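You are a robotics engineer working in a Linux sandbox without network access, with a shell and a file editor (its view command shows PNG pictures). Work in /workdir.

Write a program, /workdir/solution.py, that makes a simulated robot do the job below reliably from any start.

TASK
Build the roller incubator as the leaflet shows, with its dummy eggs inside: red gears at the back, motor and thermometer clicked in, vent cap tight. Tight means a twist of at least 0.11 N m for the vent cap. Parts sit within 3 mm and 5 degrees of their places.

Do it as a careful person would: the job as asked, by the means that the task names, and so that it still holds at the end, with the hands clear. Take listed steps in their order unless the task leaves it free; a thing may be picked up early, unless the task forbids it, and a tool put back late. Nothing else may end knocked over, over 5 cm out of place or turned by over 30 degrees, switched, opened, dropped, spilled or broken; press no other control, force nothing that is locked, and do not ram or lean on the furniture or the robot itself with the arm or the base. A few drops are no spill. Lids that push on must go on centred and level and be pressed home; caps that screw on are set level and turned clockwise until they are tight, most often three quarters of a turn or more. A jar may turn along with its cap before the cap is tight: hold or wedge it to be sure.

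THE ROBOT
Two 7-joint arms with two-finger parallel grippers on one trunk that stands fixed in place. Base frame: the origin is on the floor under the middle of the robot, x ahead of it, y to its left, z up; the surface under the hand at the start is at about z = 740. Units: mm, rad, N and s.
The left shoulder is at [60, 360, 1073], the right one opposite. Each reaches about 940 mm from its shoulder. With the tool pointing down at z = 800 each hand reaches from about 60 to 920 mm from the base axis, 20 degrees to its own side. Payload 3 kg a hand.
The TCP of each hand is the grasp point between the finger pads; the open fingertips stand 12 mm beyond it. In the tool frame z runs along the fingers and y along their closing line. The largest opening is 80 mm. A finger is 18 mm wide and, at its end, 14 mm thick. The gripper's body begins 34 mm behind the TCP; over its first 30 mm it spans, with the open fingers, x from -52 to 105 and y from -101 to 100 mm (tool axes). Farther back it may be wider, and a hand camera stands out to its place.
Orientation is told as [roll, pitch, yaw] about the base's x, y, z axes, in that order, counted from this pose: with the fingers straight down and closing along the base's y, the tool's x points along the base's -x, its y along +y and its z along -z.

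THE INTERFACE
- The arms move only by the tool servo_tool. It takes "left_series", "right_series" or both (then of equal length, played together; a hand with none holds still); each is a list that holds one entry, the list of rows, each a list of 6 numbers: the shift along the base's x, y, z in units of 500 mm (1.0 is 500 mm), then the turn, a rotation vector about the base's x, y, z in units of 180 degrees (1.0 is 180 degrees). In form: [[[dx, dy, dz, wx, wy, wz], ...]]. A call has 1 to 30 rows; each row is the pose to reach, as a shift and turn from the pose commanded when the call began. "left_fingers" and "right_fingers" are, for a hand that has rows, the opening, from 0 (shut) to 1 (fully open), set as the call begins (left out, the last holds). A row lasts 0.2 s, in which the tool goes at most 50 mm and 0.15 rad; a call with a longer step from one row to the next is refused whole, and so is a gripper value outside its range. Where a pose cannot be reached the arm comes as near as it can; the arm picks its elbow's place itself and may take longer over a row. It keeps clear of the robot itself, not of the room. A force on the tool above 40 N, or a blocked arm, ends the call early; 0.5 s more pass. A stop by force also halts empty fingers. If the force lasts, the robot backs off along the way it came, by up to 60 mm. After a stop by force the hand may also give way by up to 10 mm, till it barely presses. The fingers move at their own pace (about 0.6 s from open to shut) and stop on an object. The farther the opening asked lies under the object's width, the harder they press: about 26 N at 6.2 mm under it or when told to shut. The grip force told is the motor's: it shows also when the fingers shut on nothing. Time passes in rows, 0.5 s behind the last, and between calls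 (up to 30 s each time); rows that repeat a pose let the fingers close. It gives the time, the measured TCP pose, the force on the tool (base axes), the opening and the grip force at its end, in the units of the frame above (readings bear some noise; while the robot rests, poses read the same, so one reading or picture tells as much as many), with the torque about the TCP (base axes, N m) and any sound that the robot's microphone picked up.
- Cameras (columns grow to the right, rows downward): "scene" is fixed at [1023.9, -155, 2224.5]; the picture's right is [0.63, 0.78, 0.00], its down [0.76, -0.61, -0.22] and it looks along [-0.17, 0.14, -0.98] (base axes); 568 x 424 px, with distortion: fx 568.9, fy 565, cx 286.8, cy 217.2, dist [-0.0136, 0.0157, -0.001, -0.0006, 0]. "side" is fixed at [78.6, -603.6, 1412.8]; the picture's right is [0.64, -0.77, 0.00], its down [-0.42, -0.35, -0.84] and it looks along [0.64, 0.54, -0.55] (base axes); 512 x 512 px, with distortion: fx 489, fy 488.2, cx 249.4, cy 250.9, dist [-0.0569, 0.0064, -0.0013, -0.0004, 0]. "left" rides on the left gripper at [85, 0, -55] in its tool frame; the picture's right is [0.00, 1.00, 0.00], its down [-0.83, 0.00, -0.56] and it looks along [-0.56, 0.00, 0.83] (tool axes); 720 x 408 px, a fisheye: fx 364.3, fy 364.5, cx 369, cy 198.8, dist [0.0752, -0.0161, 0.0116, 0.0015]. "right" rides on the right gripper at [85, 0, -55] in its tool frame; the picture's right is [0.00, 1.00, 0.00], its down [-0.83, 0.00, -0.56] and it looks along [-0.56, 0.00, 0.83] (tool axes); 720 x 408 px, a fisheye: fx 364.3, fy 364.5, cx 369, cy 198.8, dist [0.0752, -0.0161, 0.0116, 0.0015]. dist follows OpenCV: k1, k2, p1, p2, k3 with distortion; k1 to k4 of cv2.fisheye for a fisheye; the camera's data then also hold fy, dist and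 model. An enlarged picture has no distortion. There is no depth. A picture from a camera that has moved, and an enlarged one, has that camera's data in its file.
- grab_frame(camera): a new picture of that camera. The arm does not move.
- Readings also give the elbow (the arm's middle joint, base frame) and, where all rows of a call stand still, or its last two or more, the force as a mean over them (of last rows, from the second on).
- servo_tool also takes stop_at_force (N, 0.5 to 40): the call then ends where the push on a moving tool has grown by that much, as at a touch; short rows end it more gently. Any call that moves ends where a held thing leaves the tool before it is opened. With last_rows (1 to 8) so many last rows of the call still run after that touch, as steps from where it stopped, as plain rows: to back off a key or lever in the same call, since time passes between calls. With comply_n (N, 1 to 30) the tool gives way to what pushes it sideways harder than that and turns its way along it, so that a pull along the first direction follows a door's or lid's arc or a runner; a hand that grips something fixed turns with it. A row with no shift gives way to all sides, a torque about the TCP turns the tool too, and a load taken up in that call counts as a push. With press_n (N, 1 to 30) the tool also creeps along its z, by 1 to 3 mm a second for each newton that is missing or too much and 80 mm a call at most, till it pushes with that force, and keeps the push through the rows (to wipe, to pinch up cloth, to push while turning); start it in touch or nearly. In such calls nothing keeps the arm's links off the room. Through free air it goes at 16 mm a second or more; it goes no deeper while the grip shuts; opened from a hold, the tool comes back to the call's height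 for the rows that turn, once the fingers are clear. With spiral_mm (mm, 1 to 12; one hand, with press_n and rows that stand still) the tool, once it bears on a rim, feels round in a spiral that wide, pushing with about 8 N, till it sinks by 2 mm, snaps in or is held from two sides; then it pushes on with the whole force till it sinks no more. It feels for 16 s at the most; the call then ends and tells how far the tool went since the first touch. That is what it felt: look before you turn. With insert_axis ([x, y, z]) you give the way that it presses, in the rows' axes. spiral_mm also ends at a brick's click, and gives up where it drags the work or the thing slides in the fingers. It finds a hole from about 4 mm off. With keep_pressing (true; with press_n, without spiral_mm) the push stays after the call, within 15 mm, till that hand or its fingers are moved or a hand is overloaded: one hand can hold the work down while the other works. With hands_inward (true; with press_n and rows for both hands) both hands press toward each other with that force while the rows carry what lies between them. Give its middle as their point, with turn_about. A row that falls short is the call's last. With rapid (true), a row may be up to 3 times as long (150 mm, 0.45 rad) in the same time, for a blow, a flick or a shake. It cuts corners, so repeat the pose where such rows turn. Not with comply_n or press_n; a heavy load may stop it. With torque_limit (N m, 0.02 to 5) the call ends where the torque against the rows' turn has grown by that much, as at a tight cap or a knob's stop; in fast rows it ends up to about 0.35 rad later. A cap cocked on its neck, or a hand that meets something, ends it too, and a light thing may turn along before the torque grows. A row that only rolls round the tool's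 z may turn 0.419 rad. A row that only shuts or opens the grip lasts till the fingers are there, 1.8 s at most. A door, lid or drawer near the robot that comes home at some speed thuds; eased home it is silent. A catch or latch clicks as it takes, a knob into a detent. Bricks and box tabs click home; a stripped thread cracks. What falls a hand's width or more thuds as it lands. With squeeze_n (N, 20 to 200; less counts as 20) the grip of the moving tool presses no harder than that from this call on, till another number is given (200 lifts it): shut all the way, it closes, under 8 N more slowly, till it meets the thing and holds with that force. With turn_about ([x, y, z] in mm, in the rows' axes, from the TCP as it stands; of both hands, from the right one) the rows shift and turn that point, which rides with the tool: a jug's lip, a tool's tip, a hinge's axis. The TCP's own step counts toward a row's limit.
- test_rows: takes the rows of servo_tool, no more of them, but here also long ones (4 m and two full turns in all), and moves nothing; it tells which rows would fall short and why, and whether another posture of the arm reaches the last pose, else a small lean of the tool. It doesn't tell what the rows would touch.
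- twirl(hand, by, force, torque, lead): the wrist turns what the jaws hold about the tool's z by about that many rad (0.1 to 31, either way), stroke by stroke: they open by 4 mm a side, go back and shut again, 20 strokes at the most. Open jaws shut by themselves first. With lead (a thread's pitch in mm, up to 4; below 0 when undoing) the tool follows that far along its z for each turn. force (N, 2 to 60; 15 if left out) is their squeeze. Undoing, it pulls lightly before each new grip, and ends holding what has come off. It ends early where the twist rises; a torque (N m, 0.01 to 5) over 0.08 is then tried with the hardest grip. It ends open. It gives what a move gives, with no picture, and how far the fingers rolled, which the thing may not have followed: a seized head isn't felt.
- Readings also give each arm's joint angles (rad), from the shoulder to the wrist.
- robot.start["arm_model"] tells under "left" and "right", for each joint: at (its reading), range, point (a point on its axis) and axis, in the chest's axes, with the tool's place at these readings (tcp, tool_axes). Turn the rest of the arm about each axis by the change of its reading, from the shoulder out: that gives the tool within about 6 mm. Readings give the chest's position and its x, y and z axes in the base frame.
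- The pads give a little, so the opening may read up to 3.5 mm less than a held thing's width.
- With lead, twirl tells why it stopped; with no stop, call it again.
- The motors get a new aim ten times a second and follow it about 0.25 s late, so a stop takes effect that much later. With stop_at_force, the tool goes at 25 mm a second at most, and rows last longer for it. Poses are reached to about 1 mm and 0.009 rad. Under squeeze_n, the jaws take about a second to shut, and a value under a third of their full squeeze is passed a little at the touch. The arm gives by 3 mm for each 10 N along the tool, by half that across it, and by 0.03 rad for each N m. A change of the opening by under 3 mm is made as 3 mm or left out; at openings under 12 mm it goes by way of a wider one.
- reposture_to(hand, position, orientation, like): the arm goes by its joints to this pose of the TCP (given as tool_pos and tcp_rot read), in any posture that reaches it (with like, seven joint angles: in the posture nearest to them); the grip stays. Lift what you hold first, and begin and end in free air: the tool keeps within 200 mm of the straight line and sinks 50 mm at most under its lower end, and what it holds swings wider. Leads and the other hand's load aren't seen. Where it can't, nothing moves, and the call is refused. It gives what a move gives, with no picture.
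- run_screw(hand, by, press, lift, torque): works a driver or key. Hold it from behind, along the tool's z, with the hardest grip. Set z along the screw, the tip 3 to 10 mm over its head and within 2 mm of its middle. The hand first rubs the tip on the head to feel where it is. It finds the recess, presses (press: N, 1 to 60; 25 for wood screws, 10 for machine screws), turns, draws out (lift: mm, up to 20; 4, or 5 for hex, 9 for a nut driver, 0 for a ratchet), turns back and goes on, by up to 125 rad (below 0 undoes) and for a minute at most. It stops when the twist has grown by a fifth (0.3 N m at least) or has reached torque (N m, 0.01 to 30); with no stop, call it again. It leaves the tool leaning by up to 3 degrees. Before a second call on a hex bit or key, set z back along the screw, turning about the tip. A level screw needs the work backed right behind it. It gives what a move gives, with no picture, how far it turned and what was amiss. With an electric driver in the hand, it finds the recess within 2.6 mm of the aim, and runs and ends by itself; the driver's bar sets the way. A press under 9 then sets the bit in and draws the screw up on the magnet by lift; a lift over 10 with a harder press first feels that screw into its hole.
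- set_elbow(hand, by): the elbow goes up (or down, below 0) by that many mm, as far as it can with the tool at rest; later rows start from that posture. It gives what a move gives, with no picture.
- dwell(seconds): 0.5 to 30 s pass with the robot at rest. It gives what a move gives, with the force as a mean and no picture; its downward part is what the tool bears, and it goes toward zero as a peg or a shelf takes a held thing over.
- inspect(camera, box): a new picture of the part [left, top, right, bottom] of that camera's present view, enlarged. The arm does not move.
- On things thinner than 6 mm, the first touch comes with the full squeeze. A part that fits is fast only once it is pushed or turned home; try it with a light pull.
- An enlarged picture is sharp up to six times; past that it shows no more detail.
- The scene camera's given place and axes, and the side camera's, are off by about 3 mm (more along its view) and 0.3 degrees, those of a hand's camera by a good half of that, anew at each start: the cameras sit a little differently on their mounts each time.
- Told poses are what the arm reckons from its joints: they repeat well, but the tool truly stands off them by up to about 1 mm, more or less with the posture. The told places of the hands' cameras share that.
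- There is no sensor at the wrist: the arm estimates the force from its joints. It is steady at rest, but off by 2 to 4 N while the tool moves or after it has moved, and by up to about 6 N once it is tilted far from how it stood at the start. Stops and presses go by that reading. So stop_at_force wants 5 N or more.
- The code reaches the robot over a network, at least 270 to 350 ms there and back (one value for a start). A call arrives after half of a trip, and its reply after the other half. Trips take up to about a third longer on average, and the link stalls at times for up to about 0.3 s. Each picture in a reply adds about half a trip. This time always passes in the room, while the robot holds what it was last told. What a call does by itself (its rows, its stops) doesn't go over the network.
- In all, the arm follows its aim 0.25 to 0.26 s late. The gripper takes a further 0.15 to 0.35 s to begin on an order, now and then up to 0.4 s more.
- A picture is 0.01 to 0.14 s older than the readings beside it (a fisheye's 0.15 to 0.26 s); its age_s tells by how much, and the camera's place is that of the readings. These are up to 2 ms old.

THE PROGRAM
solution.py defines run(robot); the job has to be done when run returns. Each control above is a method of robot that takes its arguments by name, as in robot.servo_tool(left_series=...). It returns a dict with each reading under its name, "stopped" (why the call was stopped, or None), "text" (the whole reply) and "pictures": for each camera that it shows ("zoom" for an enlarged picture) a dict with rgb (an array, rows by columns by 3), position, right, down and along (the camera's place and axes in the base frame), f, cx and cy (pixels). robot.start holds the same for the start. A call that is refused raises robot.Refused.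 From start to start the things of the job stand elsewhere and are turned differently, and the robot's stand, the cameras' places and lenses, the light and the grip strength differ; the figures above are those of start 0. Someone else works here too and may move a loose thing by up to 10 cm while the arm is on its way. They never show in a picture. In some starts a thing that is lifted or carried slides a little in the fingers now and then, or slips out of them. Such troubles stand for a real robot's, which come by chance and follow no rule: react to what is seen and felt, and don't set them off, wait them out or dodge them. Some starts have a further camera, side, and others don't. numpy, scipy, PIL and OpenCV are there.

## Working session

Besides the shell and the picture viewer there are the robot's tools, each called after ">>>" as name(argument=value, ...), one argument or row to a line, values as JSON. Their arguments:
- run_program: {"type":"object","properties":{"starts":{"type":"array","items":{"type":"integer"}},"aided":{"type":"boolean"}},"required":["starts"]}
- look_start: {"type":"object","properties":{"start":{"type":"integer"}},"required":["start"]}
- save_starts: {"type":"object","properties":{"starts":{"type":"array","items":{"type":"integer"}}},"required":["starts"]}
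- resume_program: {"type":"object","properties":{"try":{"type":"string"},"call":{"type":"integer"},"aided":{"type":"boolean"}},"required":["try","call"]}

Start 0 reads:
time: 0.0
left_tool_pos: [643.0, 250.0, 1097.7]
left_tcp_rot: [0.0, 0.0, 0.002]
left_force: [0.0, 0.0, 0.0]
left_torque: [0.0, 0.0, 0.0]
left_width: 79.9
left_grasp_force: 0.1
left_joint angles: [0.12, 0.119, 0.07, 1.848, -0.009, 1.175, 0.195]
left_elbow: [178.0, 339.9, 1377.0]
right_tool_pos: [597.4, -257.4, 1125.0]
right_tcp_rot: [0.0, 0.002, -0.002]
right_force: [0.0, 0.0, 0.0]
right_torque: [0.0, 0.0, 0.0]
right_width: 79.9
right_grasp_force: 0.0
right_joint angles: [0.103, -0.037, 0.084, 1.97, 0.003, 1.208, 0.188]
right_elbow: [130.2, -346.0, 1392.2]
chest position: [0.2, -0.2, 1073.1]
chest axes: [[1.0, 0.0, 0.0], [0.0, 1.0, 0.0], [0.0, 0.0, 1.0]]
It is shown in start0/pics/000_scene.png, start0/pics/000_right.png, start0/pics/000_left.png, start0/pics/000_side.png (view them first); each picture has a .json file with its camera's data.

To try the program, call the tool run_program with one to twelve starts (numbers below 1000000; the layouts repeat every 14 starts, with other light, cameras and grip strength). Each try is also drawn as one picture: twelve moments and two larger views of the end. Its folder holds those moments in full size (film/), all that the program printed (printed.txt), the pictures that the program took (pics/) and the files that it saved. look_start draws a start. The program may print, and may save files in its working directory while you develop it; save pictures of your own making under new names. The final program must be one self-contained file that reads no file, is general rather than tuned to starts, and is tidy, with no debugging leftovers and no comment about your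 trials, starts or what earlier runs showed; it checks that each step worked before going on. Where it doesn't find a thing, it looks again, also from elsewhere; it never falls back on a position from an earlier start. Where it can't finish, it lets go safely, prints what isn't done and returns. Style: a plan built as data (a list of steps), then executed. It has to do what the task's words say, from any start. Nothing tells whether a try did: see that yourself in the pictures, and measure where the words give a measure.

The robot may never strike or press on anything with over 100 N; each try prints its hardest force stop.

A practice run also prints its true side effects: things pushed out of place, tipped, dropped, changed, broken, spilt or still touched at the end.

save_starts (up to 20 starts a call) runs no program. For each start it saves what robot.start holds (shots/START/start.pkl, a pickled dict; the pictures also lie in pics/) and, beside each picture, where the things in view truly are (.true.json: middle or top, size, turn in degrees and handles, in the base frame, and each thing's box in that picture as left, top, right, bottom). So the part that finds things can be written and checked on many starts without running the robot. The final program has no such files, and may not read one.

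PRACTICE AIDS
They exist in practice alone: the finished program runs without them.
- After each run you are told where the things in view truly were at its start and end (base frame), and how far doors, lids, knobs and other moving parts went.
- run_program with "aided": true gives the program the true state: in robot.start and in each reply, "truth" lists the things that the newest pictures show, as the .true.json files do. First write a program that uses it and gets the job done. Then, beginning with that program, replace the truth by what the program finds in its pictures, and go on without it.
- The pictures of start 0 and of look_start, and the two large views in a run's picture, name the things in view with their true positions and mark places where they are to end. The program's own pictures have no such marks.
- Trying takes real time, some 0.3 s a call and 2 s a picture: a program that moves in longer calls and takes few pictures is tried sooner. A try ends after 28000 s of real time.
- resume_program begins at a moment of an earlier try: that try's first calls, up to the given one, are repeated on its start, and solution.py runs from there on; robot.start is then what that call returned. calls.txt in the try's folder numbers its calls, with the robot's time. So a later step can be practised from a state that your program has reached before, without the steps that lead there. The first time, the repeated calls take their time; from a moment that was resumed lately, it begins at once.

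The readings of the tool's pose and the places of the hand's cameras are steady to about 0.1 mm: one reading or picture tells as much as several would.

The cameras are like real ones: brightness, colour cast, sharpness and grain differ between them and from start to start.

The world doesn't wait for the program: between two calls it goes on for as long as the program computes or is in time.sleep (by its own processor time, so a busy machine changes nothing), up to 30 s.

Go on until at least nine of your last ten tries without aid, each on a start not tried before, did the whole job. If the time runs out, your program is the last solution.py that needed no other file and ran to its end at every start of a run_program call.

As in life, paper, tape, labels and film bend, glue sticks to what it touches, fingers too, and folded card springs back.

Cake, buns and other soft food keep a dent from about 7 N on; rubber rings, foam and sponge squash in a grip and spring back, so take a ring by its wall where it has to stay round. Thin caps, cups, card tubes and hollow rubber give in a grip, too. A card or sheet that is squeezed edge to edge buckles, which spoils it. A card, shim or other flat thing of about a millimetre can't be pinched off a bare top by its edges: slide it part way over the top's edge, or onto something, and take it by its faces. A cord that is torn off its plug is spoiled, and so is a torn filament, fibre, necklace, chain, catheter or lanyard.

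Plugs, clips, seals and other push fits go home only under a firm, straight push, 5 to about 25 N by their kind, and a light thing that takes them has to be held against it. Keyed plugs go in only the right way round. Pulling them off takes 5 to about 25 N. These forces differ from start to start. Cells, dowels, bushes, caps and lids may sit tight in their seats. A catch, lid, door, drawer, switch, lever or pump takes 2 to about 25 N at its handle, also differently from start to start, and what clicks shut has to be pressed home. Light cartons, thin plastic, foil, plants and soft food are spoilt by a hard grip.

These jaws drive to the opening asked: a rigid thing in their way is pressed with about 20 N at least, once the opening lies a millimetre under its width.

```bash
cd /workdir; ls -laR . | head -60; cat start0/pics/*.json; nproc; free -g; python3 -V; pip list 2>/dev/null
```

```text
.:
total 16
drwxr-xr-x  4 agent agent 4096 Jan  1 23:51 .
drwxr-xr-x 22 root  root  4096 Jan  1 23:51 ..
drwxr-xr-x  2 agent agent 4096 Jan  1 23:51 pics
drwxr-xr-x  3 agent agent 4096 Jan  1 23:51 start0

./pics:
total 8
drwxr-xr-x 2 agent agent 4096 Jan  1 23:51 .
drwxr-xr-x 4 agent agent 4096 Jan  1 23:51 ..

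./start0:
total 12
drwxr-xr-x 3 agent agent 4096 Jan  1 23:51 .
drwxr-xr-x 4 agent agent 4096 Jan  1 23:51 ..
drwxr-xr-x 2 agent agent 4096 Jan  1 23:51 pics

./start0/pics:
total 1636
drwxr-xr-x 2 agent agent   4096 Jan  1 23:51 .
drwxr-xr-x 3 agent agent   4096 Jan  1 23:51 ..
-rw-r--r-- 1 agent agent    268 Jan  1  1970 000_left.json
-rw-r--r-- 1 agent agent 445318 Jan  1  1970 000_left.png
-rw-r--r-- 1 agent agent    270 Jan  1  1970 000_right.json
-rw-r--r-- 1 agent agent 448036 Jan  1  1970 000_right.png
-rw-r--r-- 1 agent agent    274 Jan  1  1970 000_scene.json
-rw-r--r-- 1 agent agent 373967 Jan  1  1970 000_scene.png
-rw-r--r-- 1 agent agent    276 Jan  1  1970 000_side.json
-rw-r--r-- 1 agent agent 373412 Jan  1  1970 000_side.png
{"position": [558.2, 250.0, 1152.8], "right": [-0.0038, 1.0, 0.0001], "down": [0.8266, 0.003, 0.5628], "along": [0.5628, 0.0022, -0.8266], "f": 364.3, "cx": 369.0, "cy": 198.8, "fy": 364.5, "dist": [0.0752, -0.0161, 0.0116, 0.0015], "model": "fisheye", "age_s": 0.236}{"position": [513.4, -257.6, 1179.9], "right": [0.0003, 1.0, 0.0005], "down": [0.8272, -0.0006, 0.5619], "along": [0.5619, 0.0002, -0.8272], "f": 364.3, "cx": 369.0, "cy": 198.8, "fy": 364.5, "dist": [0.0752, -0.0161, 0.0116, 0.0015], "model": "fisheye", "age_s": 0.225}{"position": [1023.9, -155.0, 2224.5], "right": [0.6295, 0.777, 0.0], "down": [0.7586, -0.6146, -0.2161], "along": [-0.1679, 0.136, -0.9764], "f": 568.9, "cx": 286.8, "cy": 217.2, "fy": 565.0, "dist": [-0.0136, 0.0157, -0.001, -0.0006, 0], "model": "radial", "age_s": 0.058}{"position": [78.6, -603.6, 1412.8], "right": [0.6437, -0.7653, 0.0], "down": [-0.4195, -0.3529, -0.8363], "along": [0.6401, 0.5383, -0.5482], "f": 489.0, "cx": 249.4, "cy": 250.9, "fy": 488.2, "dist": [-0.0569, 0.0064, -0.0013, -0.0004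, 0], "model": "radial", "age_s": 0.064}2
               total        used        free      shared  buff/cache   available
Mem:               3           0           3           0           0           3
Swap:              0           0           0
Python 3.13.15
```

View /workdir/start0/pics/000_scene.png

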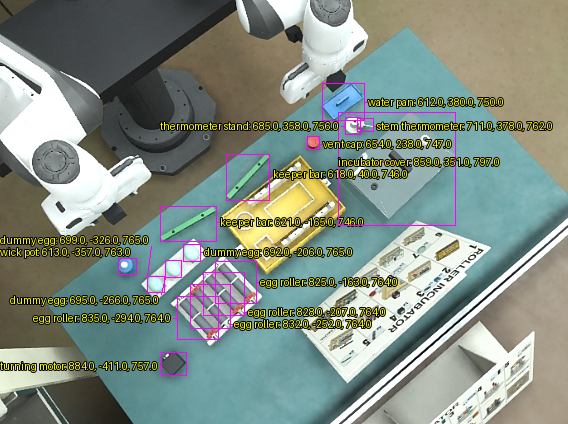

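View /workdir/start0/pics/000_right.png

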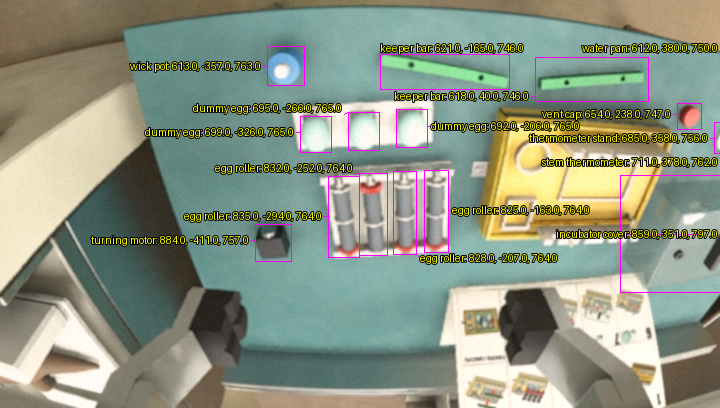

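View /workdir/start0/pics/000_left.png

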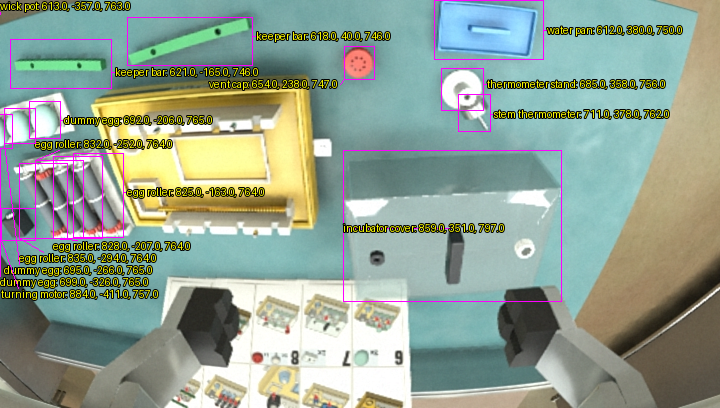

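View /workdir/start0/pics/000_side.png

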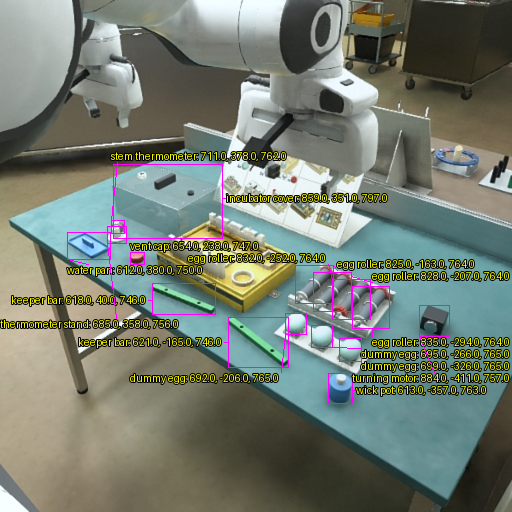

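>>> save_starts(
  starts=[0,1,2,3,4,5,6,7,8,9,10,11,12,13],
)

```text
shots/0: start.pkl, pics/000_scene.true.json, pics/000_right.true.json, pics/000_left.true.json, pics/000_side.true.json
shots/1: start.pkl, pics/000_scene.true.json, pics/000_right.true.json, pics/000_left.true.json, pics/000_side.true.json
shots/2: start.pkl, pics/000_scene.true.json, pics/000_right.true.json, pics/000_left.true.json, pics/000_side.true.json
shots/3: start.pkl, pics/000_scene.true.json, pics/000_right.true.json, pics/000_left.true.json, pics/000_side.true.json
shots/4: start.pkl, pics/000_scene.true.json, pics/000_right.true.json, pics/000_left.true.json, pics/000_side.true.json
shots/5: start.pkl, pics/000_scene.true.json, pics/000_right.true.json, pics/000_left.true.json, pics/000_side.true.json
shots/6: start.pkl, pics/000_scene.true.json, pics/000_right.true.json, pics/000_left.true.json, pics/000_side.true.json
shots/7: start.pkl, pics/000_scene.true.json, pics/000_right.true.json, pics/000_left.true.json, pics/000_side.true.json
shots/8: start.pkl, pics/000_scene.true.json, pics/000_right.true.json, pics/000_left.true.json, pics/000_side.true.json
shots/9: start.pkl, pics/000_scene.true.json, pics/000_right.true.json, pics/000_left.true.json, pics/000_side.true.json
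shots/10: start.pkl, pics/000_scene.true.json, pics/000_right.true.json, pics/000_left.true.json, pics/000_side.true.json
shots/11: start.pkl, pics/000_scene.true.json, pics/000_right.true.json, pics/000_left.true.json, pics/000_side.true.json
shots/12: start.pkl, pics/000_scene.true.json, pics/000_right.true.json, pics/000_left.true.json, pics/000_side.true.json
shots/13: start.pkl, pics/000_scene.true.json, pics/000_right.true.json, pics/000_left.true.json, pics/000_side.true.json
```

```bash
cd /workdir; ls -R shots | head -40; cat shots/0/pics/000_scene.true.json; python3 -c "
import numpy, scipy, cv2, PIL; print(numpy.__version__, scipy.__version__, cv2.__version__, PIL.__version__)
import matplotlib"
```

```text
shots:
0
1
10
11
12
13
2
3
4
5
6
7
8
9

shots/0:
pics
start.pkl

shots/0/pics:
000_left.json
000_left.png
000_left.true.json
000_right.json
000_right.png
000_right.true.json
000_scene.json
000_scene.png
000_scene.true.json
000_side.json
000_side.png
000_side.true.json

shots/1:
pics
start.pkl

shots/1/pics:
000_left.json
{"time_s": 0.0, "things": [{"name": "water pan", "centre": [612.0, 380.0, 750.0], "size": [110.0, 56.0, 21.0], "yaw": -91.0, "tilt": 0, "foot_top_z": [740.0, 761.0], "box": [322, 83, 364, 120]}, {"name": "wick pot", "centre": [613.0, -357.0, 763.0], "size": [38.0, 38.0, 46.0], "yaw": 40.0, "tilt": 0, "foot_top_z": [740.0, 786.0], "box": [118, 258, 136, 274]}, {"name": "egg roller", "centre": [825.0, -163.0, 764.0], "size": [30.0, 30.0, 146.0], "yaw": -85.0, "tilt": 90, "foot_top_z": [747.0, 781.0], "box": [215, 261, 256, 303]}, {"name": "egg roller", "centre": [828.0, -207.0, 764.0], "size": [30.0, 30.0, 146.0], "yaw": -85.0, "tilt": 90, "foot_top_z": [747.0, 781.0], "box": [203, 272, 244, 315]}, {"name": "egg roller", "centre": [832.0, -252.0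, 764.0], "size": [30.0, 30.0, 146.0], "yaw": -85.0, "tilt": 90, "foot_top_z": [747.0, 781.0], "box": [190, 284, 230, 328]}, {"name": "egg roller", "centre": [835.0, -294.0, 764.0], "size": [30.0, 30.0, 146.0], "yaw": -85.0, "tilt": 90, "foot_top_z": [747.0, 781.0], "box": [177, 296, 218, 339]}, {"name": "keeper bar", "centre": [618.0, 40.0, 746.0], "size": [160.0, 13.0, 12.0], "yaw": -81.0, "tilt": 0, "foot_top_z": [740.0, 752.0], "box": [226, 154, 269, 200]}, {"name": "keeper bar", "centre": [621.0, -165.0, 746.0], "size": [160.0, 13.0, 12.0], "yaw": -98.0, "tilt": 0, "foot_top_z": [740.0, 752.0], "box": [160, 206, 216, 241]}, {"name": "dummy egg", "centre": [692.0, -206.0, 765.0], "size": [38.0, 38.0, 48.0], "yaw": -87.0, "tilt": 90, "foot_top_z": [746.0, 784.0], "box": [183, 244, 200, 261]}, {"name": "dummy egg", "centre": [695.0, -266.0, 765.0], "size": [38.0, 38.0, 48.0], "yaw": -87.0, "tilt": 90, "foot_top_z": [746.0, 784.0], "box": [165, 260, 181, 277]}, {"name": "dummy egg", "centre": [699.0, -326.0, 765.0], "size": [38.0, 38.0, 48.0], "yaw": -87.0, "tilt": 90, "foot_top_z": [746.0, 784.0], "box": [147, 276, 164, 292]}, {"name": "incubator cover", "centre": [859.0, 351.0, 797.0], "size": [250.0, 170.0, 114.0], "yaw": -86.0, "tilt": 0, "foot_top_z": [740.0, 854.0], "box": [338, 112, 455, 225]}, {"name": "turning motor", "centre": [884.0, -411.0, 757.0], "size": [34.0, 44.0, 48.0], "yaw": -173.0, "tilt": 90, "foot_top_z": [740.0, 774.0], "box": [161, 352, 186, 375]}, {"name": "vent cap", "centre": [654.0, 238.0, 747.0], "size": [33.0, 33.0, 15.0], "yaw": -164.0, "tilt": 0, "foot_top_z": [740.0, 755.0], "box": [307, 136, 319, 149]}, {"name": "stem thermometer", "centre": [711.0, 378.0, 762.0], "size": [32.0, 32.0, 41.0], "yaw": 144.0, "tilt": 93, "foot_top_z": [743.0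, 781.0], "box": [357, 118, 373, 131]}, {"name": "thermometer stand", "centre": [685.0, 358.0, 756.0], "size": [48.0, 48.0, 32.0], "yaw": -99.0, "tilt": 0, "foot_top_z": [740.0, 772.0], "box": [345, 117, 360, 134]}]}2.3.5 1.16.1 4.12.0 12.3.0Traceback (most recent call last):
  File "<string>", line 3, in <module>
    import matplotlib
ModuleNotFoundError: No module named 'matplotlib'
```

```bash
cd /workdir; cat > tmp1.py <<'E'
import pickle, json, numpy as np, cv2
s=pickle.load(open('shots/0/start.pkl','rb'))
for k,v in s.items():
    if k=='pictures':
        for c,p in v.items(): print(c,{a:(b.shape if a=='rgb' else b) for a,b in p.items()})
    else: print(k,repr(v))
ims=[]
for i in range(14):
    s=pickle.load(open(f'shots/{i}/start.pkl','rb'))
    ims.append(s['pictures']['scene']['rgb'][:,:,::-1])
    print(i, s['left_tool_pos'], s['right_tool_pos'], s['pictures']['scene']['position'], s['pictures']['scene']['rgb'].shape, s['pictures']['left']['rgb'].shape, s['pictures']['left']['f'], s['chest position'] if 'chest position' in s else None)
ims=[cv2.resize(i,(568,424)) for i in ims]
ims+= [ims[0]*0]*4
cv2.imwrite('pics/all_a.png',np.vstack([np.hstack(ims[i*3:i*3+3]) for i in range(3)]))
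cv2.imwrite('pics/all_b.png',np.vstack([np.hstack(ims[i*3:i*3+3]) for i in range(3,5)]))
E
python3 tmp1.py
```

```text
stopped None
text 'time: 0.0\nleft_tool_pos: [643.0, 250.0, 1097.7]\nleft_tcp_rot: [0.0, 0.0, 0.002]\nleft_force: [0.0, 0.0, 0.0]\nleft_torque: [0.0, 0.0, 0.0]\nleft_width: 79.9\nleft_grasp_force: 0.1\nleft_joint angles: [0.12, 0.119, 0.07, 1.848, -0.009, 1.175, 0.195]\nleft_elbow: [178.0, 339.9, 1377.0]\nright_tool_pos: [597.4, -257.4, 1125.0]\nright_tcp_rot: [0.0, 0.002, -0.002]\nright_force: [0.0, 0.0, 0.0]\nright_torque: [0.0, 0.0, 0.0]\nright_width: 79.9\nright_grasp_force: 0.0\nright_joint angles: [0.103, -0.037, 0.084, 1.97, 0.003, 1.208, 0.188]\nright_elbow: [130.2, -346.0, 1392.2]\nchest position: [0.2, -0.2, 1073.1]\nchest axes: [[1.0, 0.0, 0.0], [0.0, 1.0, 0.0], [0.0, 0.0, 1.0]]'
time 0.0
left_tool_pos [643.0, 250.0, 1097.7]
left_tcp_rot [0.0, 0.0, 0.002]
left_force [0.0, 0.0, 0.0]
left_torque [0.0, 0.0, 0.0]
left_width 79.9
left_grasp_force 0.1
left_joint angles [0.12, 0.119, 0.07, 1.848, -0.009, 1.175, 0.195]
left_elbow [178.0, 339.9, 1377.0]
right_tool_pos [597.4, -257.4, 1125.0]
right_tcp_rot [0.0, 0.002, -0.002]
right_force [0.0, 0.0, 0.0]
right_torque [0.0, 0.0, 0.0]
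right_width 79.9
right_grasp_force 0.0
right_joint angles [0.103, -0.037, 0.084, 1.97, 0.003, 1.208, 0.188]
right_elbow [130.2, -346.0, 1392.2]
chest position [0.2, -0.2, 1073.1]
chest axes [[1.0, 0.0, 0.0], [0.0, 1.0, 0.0], [0.0, 0.0, 1.0]]
scene {'position': array([1023.9, -155. , 2224.5]), 'right': array([0.6295, 0.777 , 0.    ]), 'down': array([ 0.7586, -0.6146, -0.2161]), 'along': array([-0.1679,  0.136 , -0.9764]), 'f': 568.9, 'cx': 286.8, 'cy': 217.2, 'fy': 565.0, 'dist': array([-0.0136,  0.0157, -0.001 , -0.0006,  0.    ]), 'model': 'radial', 'age_s': 0.058, 'rgb': (424, 568, 3)}
right {'position': array([ 513.4, -257.6, 1179.9]), 'right': array([3.e-04, 1.e+00, 5.e-04]), 'down': array([ 8.272e-01, -6.000e-04,  5.619e-01]), 'along': array([ 5.619e-01,  2.000e-04, -8.272e-01]), 'f': 364.3, 'cx': 369.0, 'cy': 198.8, 'fy': 364.5, 'dist': array([ 0.0752, -0.0161,  0.0116,  0.0015]), 'model': 'fisheye', 'age_s': 0.225, 'rgb': (408, 720, 3)}
left {'position': array([ 558.2,  250. , 1152.8]), 'right': array([-3.8e-03,  1.0e+00,  1.0e-04]), 'down': array([0.8266, 0.003 , 0.5628]), 'along': array([ 0.5628,  0.0022, -0.8266]), 'f': 364.3, 'cx': 369.0, 'cy': 198.8, 'fy': 364.5, 'dist': array([ 0.0752, -0.0161,  0.0116,  0.0015]), 'model': 'fisheye', 'age_s': 0.236, 'rgb': (408, 720, 3)}
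side {'position': array([  78.6, -603.6, 1412.8]), 'right': array([ 0.6437, -0.7653,  0.    ]), 'down': array([-0.4195, -0.3529, -0.8363]), 'along': array([ 0.6401,  0.5383, -0.5482]), 'f': 489.0, 'cx': 249.4, 'cy': 250.9, 'fy': 488.2, 'dist': array([-0.0569,  0.0064, -0.0013, -0.0004,  0.    ]), 'model': 'radial', 'age_s': 0.064, 'rgb': (512, 512, 3)}
arm_model {'left': {'at': [0.12095, 0.11886, 0.06894, 1.84918, -0.00908, 1.17373, 0.19478], 'range': [[-2.86234, 2.86234], [-1.72788, 1.72788], [-2.86234, 2.86234], [0.10472, 3.03687], [-2.86234, 2.86234], [-0.57596, 3.12414], [-3.64774, 2.07694]], 'point': [[60.0, 360.0, 0.0], [60.0, 360.0, 0.0], [97.2, 355.5, 313.8], [177.6, 340.0, 304.0], [556.7, 266.7, 231.7], [556.7, 266.7, 231.7], [643.0, 249.8, 124.7]], 'axis': [[0.0, 0.0, -1.0], [0.1207, 0.9927, 0.0], [-0.1177, 0.0143, -0.9929], [0.1883, 0.9821, -0.0082], [-0.9052, 0.1768, 0.3866], [0.1918, 0.9814, 0.0002], [-0.0002, -0.0002, 1.0]], 'slides': [False, False, False, False, False, False, False], 'tcp': [643.1, 249.9, 24.7], 'tool_axes': [[-1.0, -0.0018, -0.0002], [-0.0018, 1.0, 0.0002], [0.0002, 0.0002, -1.0]]}, 'right': {'at': [0.1035, -0.03613, 0.0836, 1.971, 0.00401, 1.20759, 0.1878], 'range': [[-2.86234, 2.86234], [-1.72788, 1.72788], [-2.86234, 2.86234], [0.10472, 3.03687], [-2.86234, 2.86234], [-0.57596, 3.12414], [-3.64774, 2.07694]], 'point': [[60.0, -360.0, 0.0], [60.0, -360.0, 0.0], [48.7, -361.2, 315.8], [129.7, -345.8, 318.8], [511.1, -273.8, 259.1], [511.1, -273.8, 259.1], [597.5, -257.5, 152.0]], 'axis': [[0.0, 0.0, 1.0], [-0.1034, 0.9946, 0.0], [-0.0359, -0.0037, 0.9993], [-0.186, 0.9826, -0.003], [0.9183, 0.1727, -0.3562], [-0.1845, 0.9828, 0.0008], [-0.001, 0.0006, -1.0]], 'slides': [False, False, False, False, False, False, False], 'tcp': [597.4, -257.5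, 52.0], 'tool_axes': [[-1.0, 0.0021, 0.001], [0.0021, 1.0, 0.0006], [-0.001, 0.0006, -1.0]]}}
0 [643.0, 250.0, 1097.7] [597.4, -257.4, 1125.0] [1023.9 -155.  2224.5] (424, 568, 3) (408, 720, 3) 364.3 [0.2, -0.2, 1073.1]
1 [582.1, 181.4, 1054.0] [495.9, -216.4, 1110.5] [ 437.7   61.5 1933.7] (424, 568, 3) (408, 720, 3) 364.3 [-0.0, -0.1, 1072.9]
2 [514.5, 242.0, 1045.0] [548.4, -200.0, 1031.6] [ 469.3  376.  1902. ] (424, 568, 3) (408, 720, 3) 364.3 [0.1, -0.1, 1073.2]
3 [620.5, 314.7, 1110.1] [519.6, -245.3, 1089.7] [ 457.5 -179.8 1935.6] (424, 568, 3) (408, 720, 3) 364.3 [0.1, 0.1, 1072.9]
4 [579.2, 191.5, 1081.5] [645.7, -262.0, 1037.0] [ 685.8  432.5 1867.3] (424, 568, 3) (408, 720, 3) 364.3 [0.0, -0.2, 1072.9]
5 [477.4, 195.2, 1044.0] [513.2, -237.7, 1104.1] [ 465.3  158.4 2011.5] (424, 568, 3) (408, 720, 3) 364.3 [0.1, -0.1, 1072.9]
6 [540.2, 224.9, 1069.0] [564.8, -255.4, 1088.0] [ 474.2  151.4 1930.3] (424, 568, 3) (408, 720, 3) 364.3 [-0.1, 0.2, 1072.9]
7 [486.3, 266.1, 1093.0] [575.2, -204.9, 1048.8] [ 716.4  410.5 1994. ] (424, 568, 3) (408, 720, 3) 364.3 [0.0, -0.1, 1073.0]
8 [528.9, 280.4, 1019.3] [590.2, -198.8, 1097.8] [ 460.5  473.5 1924.7] (424, 568, 3) (408, 720, 3) 364.3 [0.1, 0.0, 1073.0]
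9 [508.1, 131.7, 1061.5] [532.4, -255.7, 1124.9] [ 518.5 -174.5 1940.4] (424, 568, 3) (408, 720, 3) 364.3 [-0.3, -0.1, 1073.0]
10 [605.3, 269.8, 1075.8] [515.1, -276.0, 1028.7] [ 457.8  193.4 1940.6] (424, 568, 3) (408, 720, 3) 364.3 [0.1, -0.0, 1072.9]
11 [526.5, 110.1, 1024.6] [432.8, -288.8, 1048.8] [ 600.9 -110.2 1959.7] (424, 568, 3) (408, 720, 3) 364.3 [-0.0, -0.1, 1073.1]
12 [523.5, 191.7, 1084.0] [454.6, -270.1, 1108.9] [ 449.4   76.8 1962.6] (424, 568, 3) (408, 720, 3) 364.3 [-0.1, 0.0, 1072.9]
13 [541.4, 188.8, 1110.2] [640.6, -255.0, 1076.5] [ 798.7  -18.9 1993.2] (424, 568, 3) (408, 720, 3) 364.3 [-0.2, -0.1, 1073.0]
```

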